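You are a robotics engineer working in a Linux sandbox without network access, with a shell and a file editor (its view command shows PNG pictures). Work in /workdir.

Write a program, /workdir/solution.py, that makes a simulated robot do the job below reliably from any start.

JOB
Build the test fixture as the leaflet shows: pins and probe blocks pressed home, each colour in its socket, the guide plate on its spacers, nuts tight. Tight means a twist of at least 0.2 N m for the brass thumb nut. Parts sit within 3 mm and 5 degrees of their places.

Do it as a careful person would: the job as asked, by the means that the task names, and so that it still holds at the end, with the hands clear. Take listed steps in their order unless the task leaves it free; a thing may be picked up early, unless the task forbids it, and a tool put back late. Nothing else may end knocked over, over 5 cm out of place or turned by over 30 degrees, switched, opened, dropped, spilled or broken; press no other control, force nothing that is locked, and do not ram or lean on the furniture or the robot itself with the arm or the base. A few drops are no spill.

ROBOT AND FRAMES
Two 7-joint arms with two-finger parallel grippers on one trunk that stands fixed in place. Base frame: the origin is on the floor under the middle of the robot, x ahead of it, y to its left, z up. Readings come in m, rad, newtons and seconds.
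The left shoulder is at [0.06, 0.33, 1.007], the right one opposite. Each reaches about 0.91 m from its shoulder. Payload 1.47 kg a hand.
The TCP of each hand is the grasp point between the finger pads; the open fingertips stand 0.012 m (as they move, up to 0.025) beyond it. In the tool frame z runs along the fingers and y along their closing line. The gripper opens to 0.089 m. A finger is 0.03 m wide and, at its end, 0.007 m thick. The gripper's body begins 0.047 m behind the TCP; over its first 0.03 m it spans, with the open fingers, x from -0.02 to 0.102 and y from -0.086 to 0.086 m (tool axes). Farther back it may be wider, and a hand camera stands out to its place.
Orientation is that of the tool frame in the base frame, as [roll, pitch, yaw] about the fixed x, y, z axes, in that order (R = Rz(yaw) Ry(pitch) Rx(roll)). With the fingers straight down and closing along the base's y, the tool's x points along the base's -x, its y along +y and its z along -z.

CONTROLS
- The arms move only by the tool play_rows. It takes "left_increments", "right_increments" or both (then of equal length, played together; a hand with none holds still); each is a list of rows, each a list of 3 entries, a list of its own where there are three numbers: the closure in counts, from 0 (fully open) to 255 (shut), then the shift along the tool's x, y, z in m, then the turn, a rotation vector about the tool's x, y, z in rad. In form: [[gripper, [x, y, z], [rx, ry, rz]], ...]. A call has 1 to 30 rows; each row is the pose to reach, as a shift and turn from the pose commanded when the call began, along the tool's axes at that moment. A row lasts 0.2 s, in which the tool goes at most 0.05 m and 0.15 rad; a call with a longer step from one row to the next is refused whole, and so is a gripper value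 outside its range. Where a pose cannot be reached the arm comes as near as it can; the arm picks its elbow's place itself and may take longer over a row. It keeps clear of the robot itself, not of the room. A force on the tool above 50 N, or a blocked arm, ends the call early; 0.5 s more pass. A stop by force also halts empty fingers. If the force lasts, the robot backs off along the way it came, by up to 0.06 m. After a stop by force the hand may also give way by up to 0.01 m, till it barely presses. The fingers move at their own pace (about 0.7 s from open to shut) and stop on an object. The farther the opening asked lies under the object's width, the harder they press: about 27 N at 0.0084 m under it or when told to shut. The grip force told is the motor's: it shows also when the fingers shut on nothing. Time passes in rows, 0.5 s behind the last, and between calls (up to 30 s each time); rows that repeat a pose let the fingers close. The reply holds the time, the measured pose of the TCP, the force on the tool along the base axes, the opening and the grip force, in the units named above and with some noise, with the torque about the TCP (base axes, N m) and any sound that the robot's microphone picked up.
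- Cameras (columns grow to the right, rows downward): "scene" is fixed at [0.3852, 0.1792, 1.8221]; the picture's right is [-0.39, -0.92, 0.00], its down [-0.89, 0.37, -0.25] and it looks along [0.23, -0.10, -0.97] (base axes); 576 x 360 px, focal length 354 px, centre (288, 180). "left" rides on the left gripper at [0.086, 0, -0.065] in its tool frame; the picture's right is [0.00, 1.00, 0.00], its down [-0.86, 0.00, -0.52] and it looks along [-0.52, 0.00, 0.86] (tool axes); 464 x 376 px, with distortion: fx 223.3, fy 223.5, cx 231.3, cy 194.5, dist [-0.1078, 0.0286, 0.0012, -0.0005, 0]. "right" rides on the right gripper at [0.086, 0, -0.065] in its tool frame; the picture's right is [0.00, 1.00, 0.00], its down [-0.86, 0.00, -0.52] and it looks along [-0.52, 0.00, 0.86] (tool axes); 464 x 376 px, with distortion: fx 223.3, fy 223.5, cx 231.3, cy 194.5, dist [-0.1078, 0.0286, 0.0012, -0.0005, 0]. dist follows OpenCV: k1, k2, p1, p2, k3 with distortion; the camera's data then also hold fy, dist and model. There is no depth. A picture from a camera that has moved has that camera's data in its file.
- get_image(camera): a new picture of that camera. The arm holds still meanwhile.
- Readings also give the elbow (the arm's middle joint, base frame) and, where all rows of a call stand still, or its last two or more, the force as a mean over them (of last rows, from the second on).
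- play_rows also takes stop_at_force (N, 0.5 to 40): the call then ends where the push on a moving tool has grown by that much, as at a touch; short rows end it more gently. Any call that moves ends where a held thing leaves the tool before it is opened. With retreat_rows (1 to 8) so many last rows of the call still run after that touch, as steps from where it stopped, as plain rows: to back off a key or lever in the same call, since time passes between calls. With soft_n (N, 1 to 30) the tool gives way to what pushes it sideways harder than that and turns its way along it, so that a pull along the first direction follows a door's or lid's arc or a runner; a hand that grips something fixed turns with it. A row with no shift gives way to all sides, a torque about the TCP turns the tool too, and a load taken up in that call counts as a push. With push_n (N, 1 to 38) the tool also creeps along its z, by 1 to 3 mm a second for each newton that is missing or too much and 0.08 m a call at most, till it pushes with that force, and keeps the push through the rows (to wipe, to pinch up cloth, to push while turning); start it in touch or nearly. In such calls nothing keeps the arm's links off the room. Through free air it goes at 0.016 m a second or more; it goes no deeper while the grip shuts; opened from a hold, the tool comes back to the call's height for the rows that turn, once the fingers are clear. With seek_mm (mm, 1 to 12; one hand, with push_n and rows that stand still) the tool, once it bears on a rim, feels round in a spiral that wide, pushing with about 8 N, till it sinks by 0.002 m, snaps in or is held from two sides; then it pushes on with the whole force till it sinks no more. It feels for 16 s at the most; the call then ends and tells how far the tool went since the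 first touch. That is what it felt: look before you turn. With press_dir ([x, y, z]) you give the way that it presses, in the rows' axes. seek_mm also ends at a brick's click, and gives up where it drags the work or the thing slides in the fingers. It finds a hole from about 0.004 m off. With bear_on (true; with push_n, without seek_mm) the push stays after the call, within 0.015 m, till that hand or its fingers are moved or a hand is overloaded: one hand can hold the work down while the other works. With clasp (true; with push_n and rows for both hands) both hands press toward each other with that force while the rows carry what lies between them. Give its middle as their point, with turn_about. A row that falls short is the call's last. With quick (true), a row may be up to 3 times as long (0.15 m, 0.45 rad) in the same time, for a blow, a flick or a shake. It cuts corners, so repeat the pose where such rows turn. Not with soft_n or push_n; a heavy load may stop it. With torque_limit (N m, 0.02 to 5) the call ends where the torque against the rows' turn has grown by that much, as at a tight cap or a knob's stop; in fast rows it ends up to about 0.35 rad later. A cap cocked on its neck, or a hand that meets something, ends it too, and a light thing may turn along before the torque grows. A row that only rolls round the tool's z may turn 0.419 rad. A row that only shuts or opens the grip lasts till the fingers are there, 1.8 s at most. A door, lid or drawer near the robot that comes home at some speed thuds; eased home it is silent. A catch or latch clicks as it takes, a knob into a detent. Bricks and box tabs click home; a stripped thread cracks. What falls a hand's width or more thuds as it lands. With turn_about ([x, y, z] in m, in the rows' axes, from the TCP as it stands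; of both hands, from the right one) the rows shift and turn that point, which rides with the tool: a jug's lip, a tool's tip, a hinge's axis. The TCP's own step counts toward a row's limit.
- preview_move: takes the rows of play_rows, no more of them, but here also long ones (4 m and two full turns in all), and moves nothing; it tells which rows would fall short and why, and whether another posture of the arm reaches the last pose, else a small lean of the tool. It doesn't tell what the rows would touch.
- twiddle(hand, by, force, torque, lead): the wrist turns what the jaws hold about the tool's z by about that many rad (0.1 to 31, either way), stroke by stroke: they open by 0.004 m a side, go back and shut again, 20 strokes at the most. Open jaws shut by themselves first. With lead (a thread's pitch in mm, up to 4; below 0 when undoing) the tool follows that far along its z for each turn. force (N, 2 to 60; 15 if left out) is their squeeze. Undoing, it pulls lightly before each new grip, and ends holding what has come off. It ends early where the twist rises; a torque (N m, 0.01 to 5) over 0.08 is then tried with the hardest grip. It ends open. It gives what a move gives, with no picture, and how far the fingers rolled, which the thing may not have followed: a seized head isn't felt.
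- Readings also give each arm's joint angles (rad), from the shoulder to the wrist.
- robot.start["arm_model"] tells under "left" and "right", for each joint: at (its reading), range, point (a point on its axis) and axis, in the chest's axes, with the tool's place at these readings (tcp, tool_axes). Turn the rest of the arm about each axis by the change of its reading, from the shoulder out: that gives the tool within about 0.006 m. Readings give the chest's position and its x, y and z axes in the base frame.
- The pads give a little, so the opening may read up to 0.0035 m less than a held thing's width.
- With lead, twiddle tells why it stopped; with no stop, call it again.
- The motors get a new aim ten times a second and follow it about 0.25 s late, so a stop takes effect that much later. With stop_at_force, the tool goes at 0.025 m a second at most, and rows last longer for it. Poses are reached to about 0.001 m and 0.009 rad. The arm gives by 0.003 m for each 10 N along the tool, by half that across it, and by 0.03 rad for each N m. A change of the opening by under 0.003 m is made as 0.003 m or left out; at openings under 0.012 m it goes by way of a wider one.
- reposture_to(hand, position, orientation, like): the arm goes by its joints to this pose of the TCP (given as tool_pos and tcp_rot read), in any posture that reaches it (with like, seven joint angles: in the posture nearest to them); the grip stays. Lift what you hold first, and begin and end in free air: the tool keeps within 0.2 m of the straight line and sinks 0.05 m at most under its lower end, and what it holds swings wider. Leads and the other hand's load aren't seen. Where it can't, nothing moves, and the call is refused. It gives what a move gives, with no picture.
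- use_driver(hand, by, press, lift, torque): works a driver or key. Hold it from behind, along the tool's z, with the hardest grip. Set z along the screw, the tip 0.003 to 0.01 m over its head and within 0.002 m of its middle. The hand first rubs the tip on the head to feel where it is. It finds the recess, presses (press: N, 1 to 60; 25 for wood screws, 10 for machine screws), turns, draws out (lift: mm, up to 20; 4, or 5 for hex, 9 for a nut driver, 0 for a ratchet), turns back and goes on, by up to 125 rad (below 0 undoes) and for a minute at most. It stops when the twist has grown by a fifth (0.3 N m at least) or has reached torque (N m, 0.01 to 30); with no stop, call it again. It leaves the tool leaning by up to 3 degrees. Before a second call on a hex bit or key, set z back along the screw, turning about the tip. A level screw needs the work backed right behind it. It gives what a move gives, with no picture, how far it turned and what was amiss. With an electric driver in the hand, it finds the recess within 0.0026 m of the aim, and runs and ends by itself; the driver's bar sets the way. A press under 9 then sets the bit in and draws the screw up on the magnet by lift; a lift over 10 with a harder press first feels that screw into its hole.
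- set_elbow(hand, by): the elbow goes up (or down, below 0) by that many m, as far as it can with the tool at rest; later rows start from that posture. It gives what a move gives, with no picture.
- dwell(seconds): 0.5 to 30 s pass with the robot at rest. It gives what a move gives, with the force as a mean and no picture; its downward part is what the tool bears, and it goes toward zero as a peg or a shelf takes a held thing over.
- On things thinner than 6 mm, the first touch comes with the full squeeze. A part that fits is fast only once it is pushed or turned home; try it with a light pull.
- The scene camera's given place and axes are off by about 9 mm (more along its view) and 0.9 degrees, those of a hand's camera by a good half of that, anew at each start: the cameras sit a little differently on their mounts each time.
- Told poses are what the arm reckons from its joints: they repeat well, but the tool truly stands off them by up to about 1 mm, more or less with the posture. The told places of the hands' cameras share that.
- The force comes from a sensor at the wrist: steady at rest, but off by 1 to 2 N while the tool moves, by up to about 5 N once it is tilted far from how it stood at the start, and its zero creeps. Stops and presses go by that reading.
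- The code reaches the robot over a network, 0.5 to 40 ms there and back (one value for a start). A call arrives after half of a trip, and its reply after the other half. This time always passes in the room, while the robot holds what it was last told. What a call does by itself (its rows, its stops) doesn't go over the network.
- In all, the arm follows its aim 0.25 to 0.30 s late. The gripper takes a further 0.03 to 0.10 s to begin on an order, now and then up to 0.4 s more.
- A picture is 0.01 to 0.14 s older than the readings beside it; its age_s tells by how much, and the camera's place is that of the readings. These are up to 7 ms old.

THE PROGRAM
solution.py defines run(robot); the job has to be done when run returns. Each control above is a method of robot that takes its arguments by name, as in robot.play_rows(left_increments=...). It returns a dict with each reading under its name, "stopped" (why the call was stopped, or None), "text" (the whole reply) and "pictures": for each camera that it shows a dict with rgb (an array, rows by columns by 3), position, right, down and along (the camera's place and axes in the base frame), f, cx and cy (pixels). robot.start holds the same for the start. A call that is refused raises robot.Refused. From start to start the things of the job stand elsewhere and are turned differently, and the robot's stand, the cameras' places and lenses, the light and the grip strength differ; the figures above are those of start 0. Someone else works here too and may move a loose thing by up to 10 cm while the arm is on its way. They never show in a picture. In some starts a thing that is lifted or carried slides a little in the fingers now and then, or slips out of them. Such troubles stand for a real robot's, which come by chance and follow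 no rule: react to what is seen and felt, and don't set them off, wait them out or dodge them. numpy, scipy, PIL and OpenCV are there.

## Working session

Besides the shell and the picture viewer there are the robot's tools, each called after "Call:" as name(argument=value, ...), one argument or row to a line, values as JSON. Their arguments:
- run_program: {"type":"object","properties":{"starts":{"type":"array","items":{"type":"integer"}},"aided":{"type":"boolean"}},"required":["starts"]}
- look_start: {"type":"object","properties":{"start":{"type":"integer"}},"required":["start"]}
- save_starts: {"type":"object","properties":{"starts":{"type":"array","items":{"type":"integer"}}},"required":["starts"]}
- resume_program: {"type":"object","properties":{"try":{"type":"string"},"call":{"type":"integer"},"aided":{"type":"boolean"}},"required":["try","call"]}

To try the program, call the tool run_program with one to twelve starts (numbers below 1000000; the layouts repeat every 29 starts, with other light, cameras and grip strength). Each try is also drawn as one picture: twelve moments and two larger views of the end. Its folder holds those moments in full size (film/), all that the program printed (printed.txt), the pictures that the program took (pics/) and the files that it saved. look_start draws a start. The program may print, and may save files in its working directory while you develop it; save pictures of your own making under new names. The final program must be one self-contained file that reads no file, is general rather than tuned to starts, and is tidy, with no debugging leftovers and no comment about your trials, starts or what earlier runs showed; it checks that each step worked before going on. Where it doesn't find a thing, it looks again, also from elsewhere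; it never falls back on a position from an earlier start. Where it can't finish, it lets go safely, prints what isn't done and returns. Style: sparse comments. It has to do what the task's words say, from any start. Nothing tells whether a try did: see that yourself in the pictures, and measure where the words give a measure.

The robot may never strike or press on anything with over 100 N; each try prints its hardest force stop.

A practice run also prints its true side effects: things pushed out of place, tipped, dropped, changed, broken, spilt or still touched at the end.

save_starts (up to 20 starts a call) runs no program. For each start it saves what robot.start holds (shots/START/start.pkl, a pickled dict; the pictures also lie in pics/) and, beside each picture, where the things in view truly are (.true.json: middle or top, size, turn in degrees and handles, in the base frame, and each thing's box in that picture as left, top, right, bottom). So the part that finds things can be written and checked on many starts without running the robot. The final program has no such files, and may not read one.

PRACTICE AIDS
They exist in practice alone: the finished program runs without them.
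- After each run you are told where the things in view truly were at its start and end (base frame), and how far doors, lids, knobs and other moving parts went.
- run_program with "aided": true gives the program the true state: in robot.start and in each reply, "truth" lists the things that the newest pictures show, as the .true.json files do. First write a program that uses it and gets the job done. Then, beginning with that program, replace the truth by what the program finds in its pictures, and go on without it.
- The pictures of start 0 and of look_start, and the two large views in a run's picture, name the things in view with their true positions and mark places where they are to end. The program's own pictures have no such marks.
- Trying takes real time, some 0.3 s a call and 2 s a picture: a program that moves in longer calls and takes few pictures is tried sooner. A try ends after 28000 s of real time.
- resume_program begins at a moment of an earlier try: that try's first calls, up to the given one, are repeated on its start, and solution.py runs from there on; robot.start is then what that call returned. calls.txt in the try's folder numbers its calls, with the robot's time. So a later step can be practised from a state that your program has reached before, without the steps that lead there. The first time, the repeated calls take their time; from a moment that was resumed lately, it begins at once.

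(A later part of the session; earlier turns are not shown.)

```bash
cd /workdir && cat src/e_arm.py; cat dv.py kv.py dev_tail.py dev_run.py sm.sh lg.sh
```

```text
# ---- Moving an arm

HOPELESS = 100


class Terrain:
    """A height map in millimetre cells, and how far a hand stays above it."""
    SIZE = 1000, 1600
    CORNER = np.array([-0.45, -0.8])

    def __init__(self, kit, bodies, clutter=None):
        self.origin = kit[:2, 3] + self.CORNER
        self.heights = np.full(self.SIZE, kit[2, 3] + TABLE * MM, np.float32)
        if clutter is not None:
            self.heights += clutter
        prisms = np.concatenate([carry(pose, shape.corners) for shape, pose in bodies])
        for corners in sorted(prisms, key=lambda c: c[:, 2].max()):
            hull = cv2.convexHull(np.round((corners[:, :2] - self.origin) / MM)[:, ::-1].astype(np.int32))
            cv2.fillConvexPoly(self.heights, hull, corners[:, 2].max())
        self.grown, self.board = {0: self.heights}, kit[2, 3] + BOARD * MM

    def height(self, points, margin=0):
        """The height under the points, with things widened by a margin in mm; a negative one drops small things."""
        if margin not in self.grown:
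            kind = cv2.MORPH_ELLIPSE if 1 < margin < 6 else cv2.MORPH_RECT
            brush = cv2.getStructuringElement(kind, (2 * abs(margin) + 1,) * 2)
            operation = cv2.MORPH_DILATE if margin > 0 else cv2.MORPH_OPEN
            self.grown[margin] = cv2.morphologyEx(self.heights, operation, brush)
        cells = ((points[..., :2] - self.origin) / MM + 0.5).astype(np.int32)
        return self.grown[margin][cells[..., 0].clip(0, self.SIZE[0] - 1), cells[..., 1].clip(0, self.SIZE[1] - 1)]

    def gap(self, poses, points, margin):
        placed = carry(poses, points)
        return (placed[..., 2] - self.height(placed, margin)).min(-1)

    def headroom(self, poses, points, margin):
        """The gap, allowing for a part that may have been put anywhere meanwhile."""
        placed = carry(poses, points)
        return (placed[..., 2] - self.height(placed, margin).clip(self.board + 24 * MM)).min(-1)

    def rested(self, poses, points):
        return shifted(poses, -self.gap(poses, points, 0)[..., None] * UP)


def cheapest(costs, surcharge):
    """The least total and its index; the surcharge is worked out for no more candidates than need be."""
    order = np.argsort(costs)[:(costs < HOPELESS).sum()]
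    least, best = HOPELESS, 0
    for first in range(0, len(order), 100):
        batch = order[first:first + 100]
        if costs[batch[0]] > least - 0.1:
            break
        totals = costs[batch] + surcharge(batch)
        if totals.min() < least:
            least, best = totals.min(), batch[totals.argmin()]
    return least, best


def leaning(z, yaw):
    """The tool along z, with the camera towards yaw as it would be with the tool straight down."""
    down = frame(heading(yaw), -UP)
    axis = np.cross(-UP, z)
    return motion(0, unit(axis) * np.arccos(np.clip(-z[..., 2:], -1, 1))) @ down


def slanted(lean, way):
    return heading(way) * np.sin(lean)[..., None] - UP * np.cos(lean)[..., None]


def yaw_of(pose):
    return bearing((inverse(leaning(pose[..., :3, 2], 0.0)) @ pose)[..., :3, 0] * [1, -1, 1])


def distance(a, b):
    """How many rows it takes from one pose to the other."""
    change = inverse(a) @ b
    turn = np.arccos(np.clip((np.trace(change, axis1=-2, axis2=-1) - 2) / 2, -1, 1))
    return np.maximum(np.linalg.norm(change[..., :3, 3], axis=-1) / 0.044, turn / 0.135)


def straight(a, b):
    change, share = inverse(a) @ b, np.linspace(0, 1, 200)[:, None]
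    return a @ motion(share * change[:3, 3], share * twist(change))


def paced(path):
    """Rows along a finely sampled path, slowing at its end."""
    way = np.r_[0, np.cumsum(distance(path[:-1], path[1:]))]
    rest = np.r_[0, 0.2, np.arange(0.75, way[-1] + 1)]
    rest = rest[:np.searchsorted(rest, way[-1]) + 1]
    marks = way[-1] * (1 - rest[-2::-1] / rest[-1]) if len(rest) > 1 else way[-1:]
    return list(path[np.minimum(np.searchsorted(way, marks), len(path) - 1)])


def upper_hull(xs, ys):
    hull = []
    for point in xs + 1j * ys:
        while len(hull) > 1 and ((point - hull[-2]) / (hull[-1] - hull[-2])).imag >= 0:
            hull.pop()
        hull.append(point)
    return np.real(hull), np.imag(hull)


class Arm:
    def __init__(self, robot, name):
        self.robot, self.name, self.side = robot, name, 1 if name == 'left' else -1
        model = robot.start['arm_model'][name]
        points, axes = np.array(model['point']), np.array(model['axis'])
        self.shoulder = points[0] + robot.start['chest position']
        self.upper = np.linalg.norm(points[3] - points[0])
        self.fore = np.linalg.norm(points[4] - points[3])
        self.kink = np.arccos(abs(unit(points[4] - points[3]) @ axes[4]))
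        hand = np.array(model['tcp']) - points[4]
        self.length = hand @ model['tool_axes'][2]
        self.offset = np.sqrt(hand @ hand - self.length ** 2)
        self.bias, self.snaps = np.zeros(3), 0
        self.read(robot.start)
        self.mount = inverse(self.pose) @ camera_pose(robot.start['pictures'][name])
        self.aim, self.grip, self.parked, self.load = self.pose, self.opening, False, np.zeros((0, 3))

    def read(self, reply):
        self.reply = reply
        turn = Rotation.from_euler('xyz', reply[self.name + '_tcp_rot']).as_rotvec()
        self.pose = motion(reply[self.name + '_tool_pos'] + self.bias, turn)
        self.opening = reply[self.name + '_opening']
        self.force = np.array(reply[self.name + '_contact_force'])
        self.joints = np.array(reply[self.name + '_joint angles'])
        self.last_joint = -self.side * self.joints[6]
        self.snaps += 'snap' in (reply.get('heard') or '')

    def correct(self, by):
        self.bias, self.pose, self.aim = self.bias + by, shifted(self.pose, by), shifted(self.aim, by)

    def posture(self, poses):
        """With the elbow up: the spare reach, and the wrist's swivel, bend and spin."""
        x, z = poses[..., :3, 0], poses[..., :3, 2]
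        flange = poses[..., :3, 3] - self.length * z - self.shoulder
        fore = unit(flange * [1, 1, 0])
        for _ in range(6):
            out = unit(fore - dot(fore, z)[..., None] * z)
            wrist = flange - self.offset * out
            span = np.linalg.norm(wrist, axis=-1)
            inner = np.arccos(np.clip((span ** 2 + self.fore ** 2 - self.upper ** 2) / (2 * span * self.fore), -1, 1))
            pitch = (np.arcsin(wrist[..., 2] / span) - inner - self.kink)[..., None]
            fore = unit(wrist * [1, 1, 0]) * np.cos(pitch) + UP * np.sin(pitch)
        swivel, bend = angle(unit(np.cross(fore, z)), unit(np.cross(UP, fore))), angle(fore, z)
        spin = np.arctan2(dot(np.cross(out, x), z), dot(out, x))
        return self.upper + self.fore - span, swivel, bend, spin

    def strain(self, poses):
        """0 for easy poses, growing towards the arm's limits and above HOPELESS beyond them."""
        spare, swivel, bend, spin = self.posture(poses)
        near = np.stack([(0.03 - spare) / 0.026, (spare - 0.36) / 0.08, (swivel - np.minimum(1.6, 1.3 * bend)) / 0.6,
                         (0.7 - bend) / 0.35, (bend - 2.2) / 0.5, (np.abs(spin) - 2.1) / 0.62]).clip(0)
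        return (near ** 2).sum(0) + HOPELESS * (near.max(0) > 1)

    def within_reach(self, poses):
        """The poses, each turned about the TCP just enough for the arm to reach it."""
        for _ in range(4):
            lack = (3 * MM - self.posture(poses)[0]).clip(0, 20 * MM)
            axes = unit(np.cross(carry(inverse(poses), self.shoulder[None])[..., 0, :], UP))
            poses = poses @ motion(0, axes * lack[..., None] / self.length)
        return poses

    def play(self, poses, grips=None, **options):
        """Runs through the poses and tells whether the arm stopped early."""
        grips = [self.grip] * len(poses) if grips is None else grips
        self.parked = False
        for first in range(0, len(poses), 30):
            changes = inverse(self.aim) @ np.array(poses[first:first + 30])
            rows = [[closure(grip), change[:3, 3].tolist(), twist(change).tolist()]
                    for grip, change in zip(grips[first:], changes)]
            self.read(self.robot.play_rows(**{self.name + '_increments': rows}, **options))
            self.aim, self.grip = poses[first + len(rows) - 1], grips[first + len(rows) - 1]
            stopped = bool(self.reply['stopped']) or 'out of reach' in self.reply['text']
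            if stopped or 'push_n' in options:
                self.aim = self.pose
                return stopped
        return False

    def off_aim(self):
        change = inverse(self.aim) @ self.pose
        return max(np.linalg.norm(change[:3, 3]) / (1.3 * MM), np.linalg.norm(twist(change)) / 0.014)

    def settle(self):
        """Waits for a lagging arm, makes up for a small lasting offset and tells whether it is at its aim."""
        target = self.aim
        for _ in range(4):
            if self.off_aim() < 1:
                return True
            before = self.pose
            if self.play([self.aim]):
                return False
            if self.off_aim() > 1 and distance(before, self.pose) < 0.025:
                self.aim = self.pose
                if distance(self.pose, target) > 0.5 or self.play([target] * 2):
                    return False
        return self.off_aim() < 2.5

    def move(self, target, **options):
        return self.play(paced(straight(self.aim, self.within_reach(target))), **options)

    def set_grip(self, opening):
        self.play([self.aim], [opening])

    def twiddle(self, **options):
        self.read(self.robot.twiddle(hand=self.name, **options))
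        self.aim, self.grip = self.pose, self.opening
        return self.reply['stopped']

    def route(self, target, terrain, opening):
        """Up, over the terrain like a taut string, and down; the wrist neither straightens nor passes its stop."""
        share = np.linspace(0, 1, 400)[:, None]
        ends = np.array([self.aim, target])
        places, tools = [ends[0, :3, k] + share * (ends[1, :3, k] - ends[0, :3, k]) for k in (3, 2)]
        inward = unit((self.shoulder - places) * [1, 1, 0]) * np.sin(np.pi * share)
        yaws, share = yaw_of(ends), share[:, 0]

        def turned(by, lean):
            return shifted(leaning(unit(tools + lean * inward), yaws[0] + share * by), places)

        def last_spin(by):
            spin = np.unwrap(self.posture(turned(by, lean))[3])
            return abs(spin[-1] - spin[0] + self.last_joint + wrap(spin[0] - self.last_joint))

        def risk(lean):
            spare, _, bend, _ = self.posture(turned(0, lean)[::10])
            return ((0.7 - bend).clip(0) ** 2).max() + ((0.02 - spare).clip(0) ** 2).max() * 1500 + 0.04 * lean
        lean = min((0, 0.15, 0.3, 0.5, 0.75), key=risk)
        path = turned(min(wrap(yaws[1] - yaws[0]) + np.array([0, 2, -2]) * np.pi, key=last_spin), lean)
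        skins = [skin for each in np.linspace(self.opening, opening, 3) for skin in hand_skin(each, 8)]
        points = np.concatenate(skins + [self.load])
        checked = np.linspace(0, 399, int(6 * distance(*ends)) + 8).astype(int)
        for _ in range(2):
            needed = path[checked, 2, 3] + 12 * MM - terrain.headroom(path[checked], points, 8)
            needed = maximum_filter1d(needed, 15, mode='nearest')  # the arm cuts the corners between rows
            path[:, 2, 3] = np.interp(share, *upper_hull(share[checked], np.maximum(places[checked, 2], needed)))
            if self.posture(path)[0].min() > 2 * MM:
                break
            path = self.within_reach(path)
        legs = straight(ends[0], path[0]), path, straight(path[-1], ends[1])
        return [row for leg in legs if leg is path or distance(leg[0], leg[-1]) > 0.02 for row in paced(leg)]

    def travel(self, target, terrain, opening=None):
        """Goes to the target, putting a drifted posture right, and tells whether it got there."""
        if self.off_aim() > 2:
            self.aim = self.pose
        if abs(self.joints[2]) > 1.4 or self.joints[5] < 0.1:
            self.unwind(terrain)
        opening = self.grip if opening is None else opening
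        rows = self.route(self.within_reach(target), terrain, opening)
        if self.play(rows, [self.grip] * (len(rows) // 2) + [opening] * (len(rows) - len(rows) // 2)):
            return False
        if 0.45 < abs(self.joints[2]) < 1.4:
            self.read(self.robot.set_elbow(hand=self.name, by=0.3))
        return self.settle()

    def unwind(self, terrain):
        """Goes back to the usual posture, at a place where the upper arm stands upright and the hand has room."""
        self.aim = self.pose
        place = self.shoulder + [0.43, 0, 0]
        self.play(self.route(shifted(self.aim, place - self.aim[:3, 3]), terrain, self.opening))
        with suppress(self.robot.Refused):
            self.read(self.robot.reposture_to(hand=self.name, position=place.tolist(), orientation=[np.pi, 0, 0],
                                              like=[0, 0, 0, 2, 0, 1, 0]))
        self.aim = self.pose

    def vantage(self, target, span, terrain, sight=-UP, aside=0.0, spin=None):
        """The cost and pose of the best view of the target from about this far, at an angle aside from a sight line."""
        around = np.arange(0, 360, 20)
        lean, way, yaw, far = grid(np.arange(2, 55, 10), around, around, (1, 1.25, 1.6, 2.1)).T
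        tools = leaning(slanted(lean * DEG, way * DEG), yaw * DEG)
        rays = tools[:, :3, :3] @ self.mount[:3, :3] @ unit(np.array([0, -0.15, 1]))
        poses = shifted(tools, target - span * far[:, None] * rays - (tools @ self.mount)[:, :3, 3])
        cost = self.strain(poses) + 6 * np.log(far) + 20 * (angle(rays, unit(sight)) - aside) ** 2
        cost += 10 * (angle(rays, -UP) - 0.55).clip(0) ** 2
        spin, weight = (self.last_joint, 0.5) if spin is None else (spin, 3)
        cost += weight * np.abs(self.posture(poses)[3] - spin)
        lines = target - rays[:, None] * np.arange(30, 130, 5)[:, None] * MM
        cost += 8 * (lines[..., 2] < terrain.height(lines, 8)).any(1)
        points = np.concatenate([*hand_skin(STROKE, 8), self.load])
        cost, best = cheapest(cost, lambda some: HOPELESS * (terrain.headroom(poses[some], points, 15) < 16 * MM))
        return cost, poses[best]

    def look(self):
        self.play([self.aim])
        picture = self.robot.get_image(camera=self.name)['pictures'][self.name]
        return View(picture, self.pose, self.mount, Shape(finger_prisms(self.opening) + HOUSING[:1], 50))
import json,glob,os,pickle,time
for _f in sorted(glob.glob('/workdir/'+os.environ.get('SRC','src')+'/[a-z]_*.py')): exec(compile(open(_f).read(),_f,'exec'))
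CAM=frame(np.array([0,1.,0]),unit(np.array([-.5164,0,.8564])),np.array([.086,0,-.065]))
def loadpic(p):
    c=json.load(open(p+'.json')); c['rgb']=cv2.imread(p+'.png')[:,:,::-1].copy(); return c
def draw(view,linesets,s=3,crop=None):
    im=cv2.resize(np.clip(view.rgb,0,255).astype(np.uint8)[:,:,::-1],None,fx=s,fy=s,interpolation=cv2.INTER_CUBIC)
    for k,lines in enumerate(linesets):
        if not len(lines): continue
        e=(view.project(lines.mean(1))+.5+.5j)*s-.5-.5j
        for a in e: cv2.circle(im,(int(a.real*16),int(a.imag*16)),12,[(255,0,255),(0,0,255),(0,255,0),(255,255,0)][k%4],-1,cv2.LINE_AA,4)
    if crop is not None:
        x0,y0,x1,y1=[int(c*s) for c in crop]; P=int(400*s); im=cv2.copyMakeBorder(im,P,P,P,P,0)[y0+P:y1+P,x0+P:x1+P]
    return im
def tile(ims,cols,dst):
    H=max(i.shape[0] for i in ims); W=max(i.shape[1] for i in ims)
    ims=[cv2.copyMakeBorder(i,0,H-i.shape[0],0,W-i.shape[1],0) for i in ims]
    while len(ims)%cols: ims.append(ims[0]*0)
    cv2.imwrite(dst,np.vstack([np.hstack(ims[i:i+cols]) for i in range(0,len(ims),cols)]))
np.set_printoptions(precision=2,suppress=True,linewidth=200)
def unpack(d):
    pic=dict(rgb=d['rgb'],f=d['focal'][0],fy=d['focal'][1],cx=d['centre'].real+.5,cy=d['centre'].imag+.5,dist=d['dist'])
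    v=View(pic,d['carrier'],d['mount'],d['fingers'] and Shape(d['fingers'],50)); v.truth=d.get('truth'); v.arm=d.get('arm'); return v
def load_survey(p):
    d=pickle.load(open(p,'rb')); return unpack(d['wide']),[unpack(v) for v in d['views']],d['kit'],d['start']
def truth_of(wide,views):
    out=[]
    for t in [t for v in [wide]+views for t in (v.truth or [])]:
        if not any(o['name']==t['name'] and np.linalg.norm(np.subtract(o['centre'],t['centre']))<.004 for o in out): out.append(t)
    return out
def dataset(n):
    d=pickle.load(open(f'/workdir/data/{n}.pkl','rb')); return unpack(d['wide']),[unpack(v) for v in d['views']],d['kit'],d['truth'],d['start']
def runviews(run,arm,k=None):
    out=[]
    for p in sorted(glob.glob(f'/workdir/{run}/pics/*_{arm}.json'))[1:][:k]:
        c=loadpic(p[:-5]); out.append(View(c,camera_pose(c)@inverse(CAM),CAM,Shape(finger_prisms(STROKE)+HOUSING[:1],50)))
    return out
def true_kit(n):
    t=[t for t in json.load(open(f'/workdir/shots/{n%29}/pics/000_scene.true.json'))['things'] if 'plate' in t['name']][0]
    return motion(np.r_[np.array(t['centre'][:2])-[.055,.2563],.804])
def log(*a): pass
def keep(*a): pass
def snapshot(*a): pass
class FakeRobot:
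    def __init__(s):
        s.start=pickle.load(open('/workdir/shots/0/start.pkl','rb')); s.Refused=RuntimeError
import pickle as _pickle, zlib as _zlib
_t=open('/workdir/dev_tail.py').read(); exec(_t[_t.index('def restore'):])
def kept(path):
    f = open(path, 'rb')
    while True:
        try: yield pickle.load(f)
        except EOFError: return
import re as _re
def runview(run,call,sc):
    ns=[int(m) for m in _re.findall(r'#(\d+) pic',open(f'/workdir/runs/{run}/log.txt').read())]
    fs=sorted((f for f in glob.glob(f'/workdir/runs/{run}/pics/*.png') if not f.split('/')[-1].startswith('000')),key=lambda f:int(f.split('/')[-1].split('_')[0]))
    f=fs[len(fs)-len(ns)+ns.index(call)]; name=f.split('_')[-1][:-4]; c=loadpic(f[:-4]); arm=[a for a in sc.arms if a.name==name][0]
    c0=loadpic(f'/workdir/runs/{run}/pics/000_{name}'); 
    p0=motion(0,Rotation.from_euler('xyz',[np.pi,0,np.pi]).as_rotvec())
    st=pickle.load(open(f"/workdir/shots/{int(run.split('start')[1])%29}/start.pkl",'rb')); a0=Arm(type('R',(),dict(start=st))(),name)
    op=float(_re.findall(r'#%d t=.* op=(\S+)'%(call-1),open(f'/workdir/runs/{run}/log.txt').read())[0])
    return View(c,shifted(camera_pose(c)@inverse(a0.mount),arm.bias),arm.mount,Shape(finger_prisms(op)+HOUSING[:1],50))
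from dv import *
import sys
# kv.py RUN cols call... : crops of kept views with model overlay (upper: raw, lower: overlay)
run,cols,calls=sys.argv[1],int(sys.argv[2]),[int(a) for a in sys.argv[3:]]
ims=[]
for k in kept(f'runs/{run}/kept.pkl'):
    if k['n'] in calls:
        v=unpack(k['view']) if isinstance(k['view'],dict) else k['view']; f=FORMS[k['name']]; c=v.project(k['pose'][None,:3,3])[0]; r=int(os.environ.get('R',55))
        box=(c.real-r,c.imag-r,c.real+r,c.imag+r)
        ims+=[draw(v,[],3,box),draw(v,[carry(k['pose'],v.outline(f.shape,k['pose']))],3,box)]
        print(k['n'],k['tag'],[(t['name'],t['centre'],t['tilt']) for t in v.truth or [] if k['name'].split()[0] in t['name'] and np.linalg.norm(t['centre']-k['pose'][:3,3])<.025])
tile(ims,cols,'v/a.png')
import pickle as _pickle, time as _time, traceback as _tb, zlib as _zlib
np.set_printoptions(precision=4, suppress=True, linewidth=200, legacy='1.25')
_LOG = open('log.txt', 'a'); _KEPT = open('kept.pkl', 'ab'); _SPY = [None]
def log(*a):
    print(*a, file=_LOG); _LOG.flush()
class Spy:
    def __init__(s, robot, n=0):
        s._r = robot; s.start = robot.start; s.Refused = robot.Refused; s.n = n; s.truth = robot.start.get('truth'); s.t0 = _time.time(); s.t = 0; _SPY[0] = s
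    def __getattr__(s, name):
        f = getattr(s._r, name)
        def call(**kw):
            try: r = f(**kw)
            except s.Refused as e:
                log('  REFUSED', name, e); raise
            s.n += 1; s.t = r.get('t', s.t)
            if r.get('truth'): s.truth = r['truth']
            hand = kw.get('hand') or kw.get('camera') or ('left' if 'left_increments' in kw else 'right')
            short = ' '.join(str(len(v)) if 'increments' in k else f'{k}={np.round(v, 2) if not isinstance(v, str) else v}' for k, v in kw.items() if k not in ('hand', 'camera'))
            if name == 'get_image': log(f'  #{s.n} pic {hand}'); return r
            log(f"  #{s.n} t={s.t:.0f} {hand[0]} {name[:4]} {short} p={r.get(hand + '_tool_pos')} op={r.get(hand + '_opening')} F={r.get(hand + '_contact_force')} q={np.round(r.get(hand + '_joint angles', 0), 1).tolist()}", (r.get('stopped') or '')[:170], r.get('heard') or '')
            return r
        return call
def pack(view, truth=None):
    return dict(rgb=view.rgb.astype(np.uint8), carrier=view.carrier, focal=view.focal, centre=view.centre, dist=view.dist, mount=view.mount,
                fingers=view.fingers and view.fingers.prisms, truth=truth)
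def _named(bodies):
    names = {FIXTURE: 'FIXTURE', TRAY: 'TRAY', LEAFLET: 'LEAFLET', PLATE.shape: 'PLATE.shape', PIN.shape: 'PIN.shape', BLOCK.shape: 'BLOCK.shape', NUT.shape: 'NUT.shape', SPACER.shape: 'SPACER.shape'}
    return [(names[s], p) for s, p in bodies]
def keep(tag, view, part, bodies):
    s = _SPY[0]; near = [t for t in s.truth or [] if np.linalg.norm(t['centre'] - part.place) < .025 and part.name.split()[0] in t['name']]
    _pickle.dump(dict(tag=tag, n=s.n, view=pack(view, s.truth), name=part.name, pose=part.pose, bodies=_named(bodies)), _KEPT); _KEPT.flush()
    if near:
        mid = carry(part.pose, np.array([[0, 0, (part.form.head - part.form.foot) / 2]]))[0]
        log('      truth', tag, ((near[0]['centre'] - mid) * 1e3).round(1), 'tilt', near[0]['tilt'], 'vs', round(float(np.degrees(np.arccos(part.pose[2, 2].clip(-1, 1))))))
def snapshot(scene, tag):
    s = _SPY[0]; parts = lambda ps: [(p.name, p.pose, p.share, p.sure, p.fresh) for p in ps]
    state = dict(n=s.n, fixture=scene.fixture, tray=scene.tray, leaflet=scene.leaflet, colours=scene.colours, clutter=scene.clutter, clear=scene.clear, loose=parts(scene.loose), fitted=parts(scene.fitted),
                 arms=[{k: v for k, v in vars(a).items() if k not in ('robot', 'reply')} for a in scene.arms])
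    open(f'snap_{tag}.pkl', 'wb').write(_zlib.compress(_pickle.dumps(state), 1)); log(f'== {tag} call {s.n} t={s.t:.0f} real={_time.time() - s.t0:.0f}')
def restore(path, robot):
    d = _pickle.loads(_zlib.decompress(open(path, 'rb').read())); scene = Scene.__new__(Scene); scene.robot = robot; scene.arms = []
    for a in d.pop('arms'):
        arm = Arm.__new__(Arm); vars(arm).update(a); arm.robot = robot; arm.snaps = 0; scene.arms.append(arm)
    for k in ('loose', 'fitted'):
        ps = []
        for name, pose, share, sure, fresh in d[k]:
            p = Part(name, pose, share); p.sure, p.fresh = sure, fresh; ps.append(p)
        d[k] = ps
    n = d.pop('n'); vars(scene).update(d); scene.mishaps = []; scene.caution = 1
    if hasattr(robot, 'n'): robot.n = n
    return scene
def describe(P, full=True):
    if P.arm is None: return 'NONE'
    hd = P.hold; g = inverse(hd)[:3, 3]; al = np.degrees(np.arccos(-hd[2, 2].clip(-1, 1))) * np.sign(hd[2, 0] + 1e-9); w = P.width or P.opening - .006
    kind = 'RAKE' if P.rake is not None else 'G' if P.berth.home else 'R' if P.berth.lean < 1 else 'S'
    return f"{P.arm.name[0]}{kind}{P.cost:.1f}" + 'END' * bool(abs(hd[2, 1]) > .9 and P.rake is None) + (f'skew{np.degrees(np.linalg.norm(twist(P.skew))):.0f}' if distance(P.skew, np.eye(4)) > .1 else '') + (f"[a{al:.0f} x{g[0]*1e3:.0f} d{(fingertip(w)-g[2])*1e3:.0f}{'t' if P.opening < w + .008 else ''}]" if full else '')
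_run = run
def run(robot):
    spy = Spy(robot); _run(spy)
    print('t', round(spy.t), 'real', round(_time.time() - spy.t0), 'cpu', round(_time.process_time()))
#!/bin/bash
# summary of notable events
for d in runs/$1_start*; do echo "#### $d $(grep -c '>> plan' $d/log.txt) plans"; grep -n "revised\|left the tool\|anew\|shoulder\|RAKE\|NONE\|REFUSED\|limit at\|blocked\|thud\|Traceback\|turns.*False\|felt" $d/log.txt | sed 's/ q=\[[^]]*\]//; s/p=\[[^]]*\]//' | cut -c1-${W:-150}; grep "turns" $d/log.txt | awk '{printf "%s ", $2}'; echo; done
#!/bin/bash
# usage: lg.sh run from to  -> compact log
sed -n "/^== $2 /,/^== ${3:-zzz} /p" runs/$1/log.txt | grep -v "spot \|pic \|set_\|truth " | sed 's/ q=\[[^]]*\]//; s/stopped in row [0-9]* ([a-z]* hand): //; s/; the commanded.*one//; s/the force on the tool changed.*/FORCE/; s/press_dir=\[[^]]*\] //' | cut -c1-${W:-150} | if [ -z "$V" ]; then grep -v "^  #"; else cat; fi
```

```bash
cd /workdir && ls runs | tail -30; ./sm.sh 041 | cut -c1-170 | head -120
```

```text
035_start49
035_start52
036_start1
036_start2
036_start3
036_start4
036_start5
036_start6
037_start58
037_start59
037_start65
037_start69
037_start71
037_start83
038_start30
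038_start32
038_start37
039_start100
039_start102
039_start87
039_start88
039_start90
039_start95
040_start0
041_start104
041_start107
041_start110
041_start114
041_start89
041_start99
#### runs/041_start104 54 plans
193:   felt 5.9 [-0.   0.1]
231:  #151 t=258 r play 19  op=0.004 F=[0.1, 0.2, 0.2] stopped in row 7 (right hand): the held thing left the tool; the commanded pose is now the meas
302:   felt 7.5 [0.3 0.2]
1273:  #803 t=1191 l play 10  op=0.016 F=[0.0, 0.1, -0.7] stopped in row 4 (left hand): the held thing left the tool; the commanded pose is now the me
1385:   revised 0.0 [0.4884 0.1222 0.8565]
1468:  #934 t=1517 l play 15  op=0.0167 F=[0.1, -0.2, -0.8] stopped in row 8 (left hand): the held thing left the tool; the commanded pose is now the 
1602:   revised 1.5 [0.6022 0.1215 0.8565]
1617:   revised 6.4 [ 0.4048 -0.085   0.7698]
1650:   revised 50.0 [0.6022 0.1215 0.8565]
1662:   revised 50.0 [0.6022 0.1215 0.8565]
1674:   revised 50.0 [0.6022 0.1215 0.8565]
1686:   revised 50.0 [0.6022 0.1215 0.8565]
1698:   revised 50.0 [0.6022 0.1215 0.8565]
1710:   revised 50.0 [0.6022 0.1215 0.8565]
1722:   revised 50.0 [0.6022 0.1215 0.8565]
1749:   revised 50.0 [0.6022 0.1215 0.8565]
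1762:   revised 50.0 [0.6022 0.1215 0.8565]
1774:   revised 50.0 [0.6022 0.1215 0.8565]
1787:   revised 50.0 [0.6022 0.1215 0.8565]
1799:   revised 50.0 [0.6022 0.1215 0.8565]
1812:   revised 50.0 [0.6022 0.1215 0.8565]
1824:   revised 50.0 [0.6022 0.1215 0.8565]
1855:   revised 2.8 [0.6022 0.1215 0.8565]
1867:   revised 6.7 [ 0.4049 -0.025   0.7698]
1897:   revised 0.6 [0.6022 0.1215 0.8565]
1926:>> plan nut [ 92.  99. -38.] NONE
1937:>> plan nut [ 91.  99. -37.] NONE
1948:>> plan nut [ 91.  99. -37.] NONE
1958:>> plan nut [ 91.  99. -37.] NONE
1968:>> plan nut [ 91.  99. -37.] NONE
1978:>> plan nut [ 91.  99. -37.] NONE
1988:>> plan nut [ 91.  99. -37.] NONE
1998:>> plan nut [ 91.  99. -37.] NONE
2008:>> plan nut [ 91.  99. -37.] NONE
2018:>> plan nut [ 91.  99. -37.] NONE
2028:>> plan nut [ 91.  99. -37.] NONE
2040:>> plan nut [ 91.  99. -37.] NONE
2051:>> plan nut [ 91.  99. -37.] NONE
2052:Traceback (most recent call last):
6.12 6.13 6.07 
#### runs/041_start107 36 plans
252:   felt 7.2 [ 0.  -0.3]
293:  #185 t=291 r play 16  op=0.0043 F=[0.1, -0.4, -0.6] stopped in row 9 (right hand): the held thing left the tool; the commanded pose is now the m
375:   felt 6.9 [0.7 0.4]
769:   fixture anew [-0.2  0.4 -0.2] [ 0.44 -0.06  0.11] 0.62 2288
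1285:  #802 t=1223 l play 12  op=0.0163 F=[0.0, -0.2, 0.8] stopped in row 9 (left hand): the held thing left the tool; the commanded pose is now the m
1544:   revised 50.0 [0.7518 0.0721 0.8562]
1561:  #1016 t=1763 r play 2  op=0.0248 F=[3.9, 2.1, -12.9] stopped in row 2 (right hand): the arm was blocked; the commanded pose is now the measured
1562:   revised 50.0 [0.7518 0.0721 0.8562]
1581:   revised 50.0 [0.7518 0.0721 0.8562]
1597:  #1042 t=1807 r play 2  op=0.0248 F=[3.0, 1.7, -12.6] stopped in row 2 (right hand): the arm was blocked; the commanded pose is now the measured
1598:   revised 50.0 [0.7518 0.0721 0.8562]
1614:   revised 50.0 [0.7518 0.0721 0.8562]
1631:  #1066 t=1846 r play 2  op=0.0248 F=[3.8, 3.5, -12.7] stopped in row 2 (right hand): the arm was blocked; the commanded pose is now the measured
1632:   revised 50.0 [0.7518 0.0721 0.8562]
1661:   revised 50.0 [0.7518 0.0721 0.8562]
1689:  #1113 t=1911 r play 1  op=0.0151 F=[0.5, -1.2, 0.8] stopped in row 1 (right hand): the held thing left the tool; the commanded pose is now the 
1720:  #1133 t=1952 r play 27  op=0.0161 F=[0.7, -0.2, -0.6] stopped in row 9 (right hand): the held thing left the tool; the commanded pose is now th
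1721:  #1134 t=1954 r play 3  op=0.0161 F=[1.2, -0.4, -0.3]  thud, thud, thud
2141:Traceback (most recent call last):
6.08 6.05 6.1 
#### runs/041_start110 34 plans
240:   felt 6.6 [-0.6 -1.2]
351:   felt 6.3 [ 0.6 -0.1]
1407:   revised 1.0 [0.5884 0.0708 0.8566]
6.05 6.1 6.13 6.1 0.4 0.08 0.4 0.08 
#### runs/041_start114 33 plans
200:   felt 7.1 [ 0.2 -0.2]
311:   felt 7.7 [0.1 0.2]
6.22 6.08 6.13 6.11 0.08 0.08 0.08 0.08 
#### runs/041_start89 29 plans
249:   felt 7.8 [-0.1  0.3]
665:  #417 t=647 r play 2  op=0.0125 F=[0.6, 0.5, 0.7] stopped in row 2 (right hand): the held thing left the tool; the commanded pose is now the meas
666:   shoulder 1.2 1
6.33 6.07 6.06 6.23 0.08 0.08 0.08 0.08 
#### runs/041_start99 42 plans
280:   felt 7.0 [-0.4 -0.6]
335:   felt 6.2 [-0.3  0.2]
1187:   fixture anew [ 0.5 -0.1  0.4] [ 0.29 -0.48 -0.03] 0.61 2149
1569:  #1014 t=1641 r play 10  op=0.016 F=[-0.6, -0.2, -0.3] stopped in row 7 (right hand): the held thing left the tool; the commanded pose is now th
1670:   turns 0.0 False
1749:   turns 11.11 False
1776:   revised 0.1 [0.7027 0.022  0.8563]
1822:   revised 2.1 [0.7027 0.022  0.8563]
1843:   revised 4.1 [0.7027 0.022  0.8563]
1865:   revised 6.1 [0.7027 0.022  0.8563]
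1882:   revised 8.1 [0.7027 0.022  0.8563]
1900:   revised 10.1 [0.7027 0.022  0.8563]
1916:   revised 12.1 [0.7027 0.022  0.8563]
1930:   revised 14.2 [0.7027 0.022  0.8563]
1977:   turns 0.0 False
1978:Traceback (most recent call last):
6.03 6.06 6.08 0.0 11.11 0.0 
```

```bash
cd /workdir && sed -n 1440,1930p runs/041_start104/log.txt | grep -v "spot \|pic \|set_\|^  #" | cut -c1-150 | head -150
```

```text
   seen []
   seen []
   fixture [0. 0. 0.] [0.   0.   0.13] 0.0 0
   seen [('nut', [-173.0, 389.0, -46.0], 0.75)]
>> plan nut [-173.  389.  -46.] lG0.2[a-20 x5 d3]
   confirm nut [-0.2  0.5  0.7] [-1.   1.1 -0. ] 0.71
   approach off [-0.8 -0.1  0.1]
   seen [('nut', [-135.0, 227.0, -33.0], 0.45), ('spacer', [-219.0, 108.0, -39.0], 0.41)]
   fixture [ 0.1  1.3 -0. ] [-0.   -0.    0.37] 0.6 160
   seen [('nut', [-135.0, 227.0, -37.0], 0.72)]
>> plan nut [-135.  227.  -37.] lG0.1[a-10 x0 d3]
   confirm nut [0.6 0.5 0.5] [-1.3  1.4 -0. ] 0.68
   approach off [-0.1  0.2  0.2]
   in hand [-0.9 -1.1  0. ] [-0.4  1.9 -0. ] 0.89
   fixture [ 0.1  1.  -0.1] [ 0.   -0.    0.02] 0.58 76
   lowered 7.0 [-1.2 -0.1]
   pressed 0.9 [0.2 0.9] 0
   confirm nut [-0.2  0.6  0.4] [-0.5  1.1  0. ] 0.67
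>> stance left [0.   4.45 9.6 ]
   fixture [-0.3  1.4  0. ] [ 0.   -0.   -0.12] 0.68 735
   turns 6.07 True
== 19 call 989 t=1652 real=2455
   fixture [-0.3 -0.1 -0. ] [-0.   -0.   -0.03] 0.42 334
   seen []
   fixture [-0.4 -0.4 -0.1] [ 0.  0. -0.] 0.52 749
   seen []
   fixture [-0.1  0.7  0.1] [ 0.    0.   -0.25] 0.59 979
   seen [('nut', [-120.0, -72.0, -36.0], 0.46)]
   seen [('nut', [-121.0, -69.0, -33.0], 0.59)]
>> plan nut [-121.  -69.  -33.] lG7.2skew15[a50 x10 d2]
   confirm nut [-1.  -1.3  0.5] [0.5 0.  1. ] 0.55
   approach off [ 0.2 -0.4  0.5]
   in hand [-0.4  0.3  0.8] [ 4.4 -0.6  1.9] 0.86
   fixture [-0.5  0.4  0. ] [-0.  -0.   0.1] 0.62 353
   revised 1.5 [0.6022 0.1215 0.8565]
   in hand [-0.1  0.1  0. ] [-0.3  0.3  1.3] 0.88
   fixture [-0.6  0.8  0. ] [-0.   -0.    0.07] 0.58 480
   lowered 10.7 [0.2 0.6]
   pressed 3.4 [-0.8  0.9] 0
   revised 6.4 [ 0.4048 -0.085   0.7698]
   in hand [0.6 2.5 0.1] [-0.1 -0.1  1.2] 0.58
   lowered 1.4 [-0.6 -0.4]
   confirm nut [2.7 1.  0.9] [-1.   0.2  0.7] 0.55
>> plan nut [-138. -113.  -34.] lG1.1[a60 x-2 d3]
   confirm nut [0.4 0.4 0.6] [-0.7  0.1 -1.3] 0.59
   approach off [ 0.2  0.3 -0.9]
   in hand [-0.2  0.4  2.6] [-4.5  1.   0.7] 0.9
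   fixture [-0.7  0.9 -0. ] [-0.   -0.    0.27] 0.64 428
   revised 50.0 [0.6022 0.1215 0.8565]
   in hand [-0.   0.1  0.7] [-0.5  0.1  0.2] 0.91
   fixture [-0.4  0.4  0. ] [0.   0.   0.29] 0.61 325
   lowered 11.2 [0.6 0.4]
   pressed 4.0 [-1.1  0.6] 0
   revised 50.0 [0.6022 0.1215 0.8565]
   in hand [-0.   0.2 -0. ] [-1.4  0.3  1. ] 0.88
   fixture [-2.   1.3  0. ] [0.   0.   0.98] 0.65 299
   lowered 11.5 [1.2 0.1]
   pressed 11.5 [ 1.6 -0. ] 0
   revised 50.0 [0.6022 0.1215 0.8565]
   in hand [0.  0.1 0.3] [ 0.6 -0.1  0. ] 0.88
   fixture [-1.7  1.5  0. ] [0.   0.   1.01] 0.65 296
   lowered 12.0 [ 0.7 -0.3]
   pressed 4.5 [-3.2  2.6] 0
   revised 50.0 [0.6022 0.1215 0.8565]
   in hand [ 0.1 -0.   0.2] [ 0.4 -0.1 -0.5] 0.88
   fixture [0.  0.2 0. ] [ 0.    0.   -0.58] 0.43 319
   lowered 11.7 [ 0.3 -0.2]
   pressed 11.6 [-0.9  2.4] 0
   revised 50.0 [0.6022 0.1215 0.8565]
   in hand [0. 0. 0.] [ 0.2 -0.  -0.3] 0.86
   fixture [-0.2 -0.2 -0. ] [ 0.    0.   -0.49] 0.4 328
   lowered 11.6 [-0.3 -0.5]
   pressed 6.6 [-4.2 -6.9] 0
   revised 50.0 [0.6022 0.1215 0.8565]
   in hand [ 0. -0.  0.] [-0.   0.  -0.2] 0.87
   fixture [-0.2 -0.3 -0. ] [ 0.    0.   -0.44] 0.36 326
   lowered 11.7 [ 0.1 -0.5]
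   pressed 11.6 [-1.1 -3.5] 0
   revised 50.0 [0.6022 0.1215 0.8565]
   lowered 3.0 [-0.   0.7]
   confirm nut [1.3 3.3 0.5] [-1.7  0.3 -1. ] 0.6
>> plan nut [-136. -109.  -34.] lG1.1[a60 x-2 d3]
   confirm nut [-0.3  0.2  0.6] [-0.6  0.1  1.1] 0.6
   approach off [0.2 0.3 0. ]
   in hand [-0.2  0.2  2.6] [-4.8  1.   0.1] 0.89
   fixture [-1.1  0.8 -0. ] [ 0.   -0.    0.36] 0.33 421
   revised 50.0 [0.6022 0.1215 0.8565]
   in hand [-0.   0.1  0.5] [-0.3  0.1  0.2] 0.89
   fixture [ 0.2 -0.2 -0. ] [ 0.    0.   -0.54] 0.38 323
   lowered 11.1 [ 0.3 -0.3]
   pressed 6.4 [5.1 1.5] 0
   revised 50.0 [0.6022 0.1215 0.8565]
   in hand [0.  0.  0.2] [ 0.1 -0.   0.1] 0.89
   fixture [-0.2 -0.5 -0. ] [ 0.    0.   -0.59] 0.38 330
   lowered 11.4 [ 0.1 -0.2]
   pressed 6.2 [4.9 2.1] 0
   revised 50.0 [0.6022 0.1215 0.8565]
   in hand [-0.  0. -0.] [ 0.2 -0.   0.2] 0.89
   fixture [-0.4  0.4 -0. ] [0. 0. 0.] 0.34 325
   lowered 11.1 [ 0.5 -0.9]
   pressed 5.7 [-3.3 -7.6] 0
   revised 50.0 [0.6022 0.1215 0.8565]
   in hand [0. 0. 0.] [ 0.1 -0.   0. ] 0.89
   fixture [ 0.  -0.2 -0. ] [ 0.    0.   -0.47] 0.33 409
   lowered 11.3 [0.4 0.2]
   pressed 6.4 [5.5 2.5] 0
   revised 50.0 [0.6022 0.1215 0.8565]
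   in hand [ 0. -0.  0.] [-0.  0.  0.] 0.89
   fixture [-0.9  0.6 -0. ] [0.   0.   0.19] 0.36 327
   lowered 10.9 [-0.  -0.6]
   pressed 10.5 [-6.6 -6. ] 0
   revised 50.0 [0.6022 0.1215 0.8565]
   in hand [-0.  0.  0.] [-0.1  0.   0.2] 0.89
   fixture [-0.1 -0.1 -0. ] [ 0.    0.   -0.73] 0.34 402
   lowered 11.2 [ 0.2 -0.2]
   pressed 6.7 [5.3 1.8] 0
   revised 50.0 [0.6022 0.1215 0.8565]
   lowered 0.8 [-0.6  0.1]
   confirm nut [1.  3.3 0.5] [-1.5  0.3 -0.8] 0.63
>> plan nut [-136. -105.  -34.] lG2.0[a50 x6 d2]
   confirm nut [-0.1  0.3  0.7] [-1.1  0.2 -0.9] 0.59
   approach off [-0.2  0.   0.1]
   in hand [-0.1  0.2  2.4] [-3.2  0.6 -0.1] 0.85
   fixture [ 0.  -0.3  0. ] [-0.   -0.   -0.33] 0.4 349
   lowered 10.5 [ 0.4 -0.3]
   pressed 5.1 [ 7.  -3.8] 0
   revised 2.8 [0.6022 0.1215 0.8565]
   in hand [0.  0.  0.4] [-0.1  0.  -0.1] 0.85
   fixture [-0.9 -0.9 -0. ] [ 0.   -0.    0.17] 0.5 336
   lowered 10.9 [0.7 0.2]
   pressed 6.0 [4.7 0.3] 0
   revised 6.7 [ 0.4049 -0.025   0.7698]
   in hand [0.8 0.3 0. ] [-1.1  0.2  0. ] 0.63
   lowered 0.4 [-0.9  1. ]
   confirm nut [1.9 1.7 0.6] [-0.8  2.2 -0.7] 0.59
>> plan nut [-139.  -53.  -34.] lG1.2[a50 x2 d2]
   confirm nut [-0.7 -0.1  0.7] [-0.8  2.3 -0.3] 0.6
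   approach off [ 0.3 -0.4  0.1]
   in hand [-0.1  0.2  1.7] [-1.3  3.7 -0. ] 0.79
   fixture [-2.7 -0.5 -0. ] [-0.   -0.    1.29] 0.63 290
   revised 0.6 [0.6022 0.1215 0.8565]
   in hand [-0.   0.   0.7] [-0.1  0.2  0.1] 0.81
   fixture [-2.3  0.1 -0. ] [-0.   -0.    1.14] 0.6 226
   lowered 11.3 [ 0.2 -0.2]
   pressed -3.2 [11.5  6. ] 0
   confirm nut [-5.   3.9 -0. ] [-2.7 -0.3  0. ] 0.23
   fixture [0. 0. 0.] [0.   0.   0.13] 0.0 0
   seen [('nut', [92.0, 99.0, -38.0], 0.53)]
>> plan nut [ 92.  99. -38.] NONE
```

```bash
cd /workdir && sed -n 1500,1730p runs/041_start107/log.txt | grep -v "spot \|pic \|set_\|^  #" | cut -c1-150 | head -90
```

```text
   turns 6.1 True
== 19 call 986 t=1705 real=2542
   fixture [-0.8  0.2 -0. ] [-0.   -0.   -0.01] 0.31 54
   seen [('nut', [-195.0, 249.0, -42.0], 0.62)]
>> plan nut [-195.  249.  -42.] rG1.3[a60 x-2 d3]
   confirm nut [-1.2  0.   0.6] [0.4 2.4 0.4] 0.68
   approach off [ 0.7  0.2 -0.4]
   in hand [ 0.1 -0.   1.2] [ 0.7  4.4 -0.3] 0.81
   fixture [0. 0. 0.] [ 0.    0.   -0.11] 0.0 0
   revised 50.0 [0.7518 0.0721 0.8562]
   in hand [0.1 0.  0.6] [0.2 1.2 0.2] 0.84
   fixture [0. 0. 0.] [ 0.    0.   -0.11] 0.0 0
   lowered 4.4 [ 0.2 -0.4]
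   pressed 3.1 [-1.1 -1. ] 0
   revised 50.0 [0.7518 0.0721 0.8562]
   in hand [ 0.  -0.1  0. ] [0.6 3.3 0. ] 0.82
   fixture [0. 0. 0.] [ 0.    0.   -0.11] 0.0 0
   lowered 10.7 [ 0.3 -0.2]
   pressed 5.0 [-1.  -0.9] 0
   revised 50.0 [0.7518 0.0721 0.8562]
   in hand [ 0.  -0.2  0.3] [0.2 1.1 0.4] 0.8
   fixture [0.  0.8 0. ] [ 0.   -0.    0.44] 0.78 102
   lowered 12.3 [ 0.6 -0.4]
   pressed 5.7 [-2.3 -0.1] 0
   revised 50.0 [0.7518 0.0721 0.8562]
   in hand [-0.  -0.  -0.1] [-0.  -0.2  0. ] 0.79
   fixture [ 0.1 -0.1 -0. ] [-0.   -0.    0.32] 0.78 98
   lowered 13.1 [0.1 0.4]
   pressed 6.4 [-1.  -1.1] 0
   revised 50.0 [0.7518 0.0721 0.8562]
   in hand [ 0.   0.1 -0.2] [-0.1 -0.4 -0.3] 0.79
   fixture [0.1 0.5 0. ] [ 0.  -0.   0.5] 0.79 98
   lowered 13.0 [-0.5 -0.2]
   pressed 6.4 [-1.9 -1.1] 0
   revised 50.0 [0.7518 0.0721 0.8562]
   in hand [-0.   0.2 -0.6] [-0.2 -1.3 -0.1] 0.79
   fixture [-0.  -0.5 -0. ] [-0. -0.  0.] 0.79 97
   lowered 13.4 [-0.2 -0.7]
   pressed 6.9 [ 0.  -2.5] 0
   revised 50.0 [0.7518 0.0721 0.8562]
   lowered 4.7 [-2.6  1.4]
   confirm nut [-5.3  0.8 -0.2] [ 0.1  0.5 -2.3] 0.4
>> plan nut [-204.  252.  -41.] rG1.6[a60 x-2 d3]
   confirm nut [-0.2  0.3  0.4] [ 0.5  3.1 -0.9] 0.39
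   approach off [ 0.7 -0.4  0.6]
   fixture [-1.6  1.5 -0.2] [-0.   -0.   -0.09] 0.54 110
   seen [('nut', [-198.0, 251.0, -46.0], 0.59)]
   seen [('nut', [-198.0, 251.0, -46.0], 0.61)]
>> plan nut [-198.  251.  -46.] rR11.2[a-130 x-10 d4]
   confirm nut [-0.3 -0.7  0.4] [0.1 1.3 0. ] 0.43
   approach off [0.4 0.3 0.5]
```

```bash
cd /workdir && sed -n 1528,1600p runs/041_start107/log.txt | grep -v "pic \|truth" | sed 's/ q=\[[^]]*\]//; s/press_dir=\[[^]]*\] //' | cut -c1-260
```

```text
>> plan nut [-195.  249.  -42.] rG1.3[a60 x-2 d3]
  #993 t=1716 r play 5 p=[0.4866, 0.2336, 0.8257] op=0.0372 F=[1.3, -0.9, 0.1]  
  #994 t=1717 r play 1 p=[0.4866, 0.2338, 0.8257] op=0.0372 F=[1.0, -0.9, -0.1]  
   confirm nut [-1.2  0.   0.6] [0.4 2.4 0.4] 0.68
  #996 t=1718 r play 2 p=[0.4858, 0.2333, 0.8126] op=0.0372 F=[1.3, -0.7, 0.0]  
  #997 t=1720 r play 2 stop_at_force=5 p=[0.4854, 0.2333, 0.7797] op=0.0372 F=[1.2, -0.8, 0.0]  
   approach off [ 0.7  0.2 -0.4]
  #998 t=1721 r play 1 p=[0.4855, 0.2332, 0.7798] op=0.0248 F=[1.3, -0.8, 0.0]  
  #999 t=1722 r play 2 p=[0.4847, 0.2335, 0.8056] op=0.0248 F=[1.0, -0.5, -0.6]  
  #1000 t=1727 r play 21 p=[0.7459, 0.0561, 0.8887] op=0.0248 F=[0.6, -0.9, 0.0]  
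  #1001 t=1728 r set_ by=0.3 p=[0.746, 0.0562, 0.8886] op=0.0248 F=[0.9, -0.9, 0.0]  
  #1002 t=1729 r play 1 p=[0.7459, 0.0561, 0.8876] op=0.0248 F=[0.9, -1.1, -0.1]  
   in hand [ 0.1 -0.   1.2] [ 0.7  4.4 -0.3] 0.81
   fixture [0. 0. 0.] [ 0.    0.   -0.11] 0.0 0
   revised 50.0 [0.7518 0.0721 0.8562]
  #1004 t=1737 r play 4 p=[0.7465, 0.0575, 0.8879] op=0.0248 F=[1.2, -0.7, -0.4]  
  #1005 t=1738 r play 1 p=[0.7465, 0.0574, 0.8879] op=0.0248 F=[1.0, -0.6, -0.4]  
   in hand [0.1 0.  0.6] [0.2 1.2 0.2] 0.84
   fixture [0. 0. 0.] [ 0.    0.   -0.11] 0.0 0
  #1007 t=1739 r play 1 p=[0.7467, 0.057, 0.8807] op=0.0248 F=[1.2, -0.4, -0.1]  
  #1008 t=1740 r play 2 stop_at_force=4 p=[0.7464, 0.0569, 0.8731] op=0.0248 F=[0.9, -0.8, -0.3] stopped in row 2 (right hand): the force on the tool changed by as much as was asked; the commanded pose now lies on the row's line, as far along as the tool got 
   lowered 4.4 [ 0.2 -0.4]
  #1009 t=1757 r play 3 push_n=5 seek_mm=3 p=[0.7451, 0.0563, 0.8718] op=0.0248 F=[9.0, 5.4, 2.1]  
   pressed 3.1 [-1.1 -1. ] 0
  #1010 t=1758 r play 2 p=[0.7399, 0.0586, 0.874] op=0.0248 F=[3.8, 6.6, -11.4]  
  #1011 t=1758 r play 1 p=[0.7401, 0.0582, 0.8745] op=0.0248 F=[5.1, 6.4, -11.9]  
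  #1012 t=1760 r play 2 p=[0.745, 0.0482, 0.8862] op=0.0248 F=[-1.1, -3.4, -17.1]  
  #1013 t=1760 r play 1 p=[0.7452, 0.048, 0.8865] op=0.0248 F=[-0.8, -3.5, -16.9]  
  #1014 t=1761 r play 2 p=[0.7437, 0.0543, 0.8786] op=0.0248 F=[-1.9, -5.2, -16.8]  
  #1015 t=1762 r play 1 p=[0.7436, 0.0543, 0.8786] op=0.0248 F=[-2.0, -5.2, -17.1]  
  #1016 t=1763 r play 2 p=[0.7412, 0.0565, 0.8776] op=0.0248 F=[3.9, 2.1, -12.9] stopped in row 2 (right hand): the arm was blocked; the commanded pose is now the measured one 
   revised 50.0 [0.7518 0.0721 0.8562]
  #1017 t=1771 r play 5 p=[0.7445, 0.0526, 0.8813] op=0.0248 F=[-1.2, -3.7, -16.7]  
  #1018 t=1772 r play 1 p=[0.7445, 0.0526, 0.8813] op=0.0248 F=[-1.2, -3.7, -16.7]  
  #1019 t=1774 r play 2 p=[0.7471, 0.0603, 0.8904] op=0.0248 F=[1.0, -0.8, -0.5]  
  #1020 t=1775 r play 1 p=[0.7477, 0.0612, 0.8954] op=0.0248 F=[0.5, -0.6, -0.6]  
  #1021 t=1776 r play 1 p=[0.7478, 0.0611, 0.8952] op=0.0248 F=[0.5, -0.6, -0.5]  
  #1022 t=1777 r play 2 p=[0.747, 0.0569, 0.8881] op=0.0248 F=[1.1, -0.7, -0.7]  
  #1023 t=1778 r play 1 p=[0.747, 0.0568, 0.8881] op=0.0248 F=[0.9, -0.8, -0.6]  
   in hand [ 0.  -0.1  0. ] [0.6 3.3 0. ] 0.82
   fixture [0. 0. 0.] [ 0.    0.   -0.11] 0.0 0
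  #1025 t=1779 r play 2 p=[0.7464, 0.058, 0.8812] op=0.0248 F=[1.1, -0.3, -0.7]  
  #1026 t=1780 r play 2 stop_at_force=4 p=[0.7467, 0.0579, 0.8803] op=0.0248 F=[0.6, -0.6, -0.3] stopped in row 1 (right hand): the force on the tool changed by as much as was asked; the commanded pose now lies on the row's line, as far along as the tool got 
   lowered 10.7 [ 0.3 -0.2]
  #1027 t=1783 r play 3 push_n=5 seek_mm=3 p=[0.7454, 0.0572, 0.8746] op=0.0248 F=[0.9, -0.5, 0.5] stopped in row 3 (right hand): it sank and bears again, or is held from two sides; the commanded pose is now the measured one 
   pressed 5.0 [-1.  -0.9] 0
  #1028 t=1784 r play 2 p=[0.7436, 0.0554, 0.8804] op=0.0248 F=[-0.6, -2.7, -16.6]  
  #1029 t=1785 r play 1 p=[0.7444, 0.0571, 0.8908] op=0.0248 F=[0.7, -0.4, -0.4]  
  #1030 t=1787 r play 1 p=[0.7457, 0.0575, 0.8933] op=0.0248 F=[0.5, -0.6, -0.6]  
   revised 50.0 [0.7518 0.0721 0.8562]
  #1031 t=1795 r play 3 p=[0.7471, 0.0581, 0.8885] op=0.0248 F=[0.6, -0.5, -0.5]  
  #1032 t=1795 r play 1 p=[0.747, 0.0579, 0.8883] op=0.0248 F=[0.5, -0.5, -0.7]  
   in hand [ 0.  -0.2  0.3] [0.2 1.1 0.4] 0.8
   fixture [0.  0.8 0. ] [ 0.   -0.    0.44] 0.78 102
  #1034 t=1796 r play 1 p=[0.747, 0.0581, 0.8819] op=0.0248 F=[1.7, -0.7, 0.1]  
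  #1035 t=1797 r play 2 stop_at_force=4 p=[0.7471, 0.0581, 0.8819] op=0.0248 F=[1.4, -0.9, 0.7] stopped in row 1 (right hand): the force on the tool changed by as much as was asked; the commanded pose now lies on the row's line, as far along as the tool got 
   lowered 12.3 [ 0.6 -0.4]
  #1036 t=1801 r play 3 push_n=5 seek_mm=3 p=[0.7442, 0.0584, 0.8753] op=0.0248 F=[0.2, -0.1, 0.6] stopped in row 3 (right hand): it sank and bears again, or is held from two sides; the commanded pose is now the measured one 
   pressed 5.7 [-2.3 -0.1] 0
  #1037 t=1802 r play 2 p=[0.7434, 0.0564, 0.8801] op=0.0248 F=[-0.3, -2.2, -16.7]  
  #1038 t=1803 r play 1 p=[0.7418, 0.058, 0.879] op=0.0248 F=[-0.6, -2.7, -16.8]  
  #1039 t=1804 r play 1 p=[0.7417, 0.058, 0.8789] op=0.0248 F=[-0.6, -2.7, -16.7]  
  #1040 t=1805 r play 2 p=[0.7423, 0.057, 0.8803] op=0.0248 F=[-1.3, -3.9, -16.9]  
  #1041 t=1805 r play 1 p=[0.7423, 0.0572, 0.8801] op=0.0248 F=[-1.1, -3.8, -16.7]  
  #1042 t=1807 r play 2 p=[0.7415, 0.0601, 0.8759] op=0.0248 F=[3.0, 1.7, -12.6] stopped in row 2 (right hand): the arm was blocked; the commanded pose is now the measured one 
   revised 50.0 [0.7518 0.0721 0.8562]
  #1043 t=1815 r play 4 p=[0.7489, 0.0575, 0.9067] op=0.0248 F=[0.6, -0.7, 2.1]  
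  #1044 t=1816 r play 1 p=[0.7469, 0.0552, 0.8937] op=0.0248 F=[1.0, -0.6, -0.7]  
```

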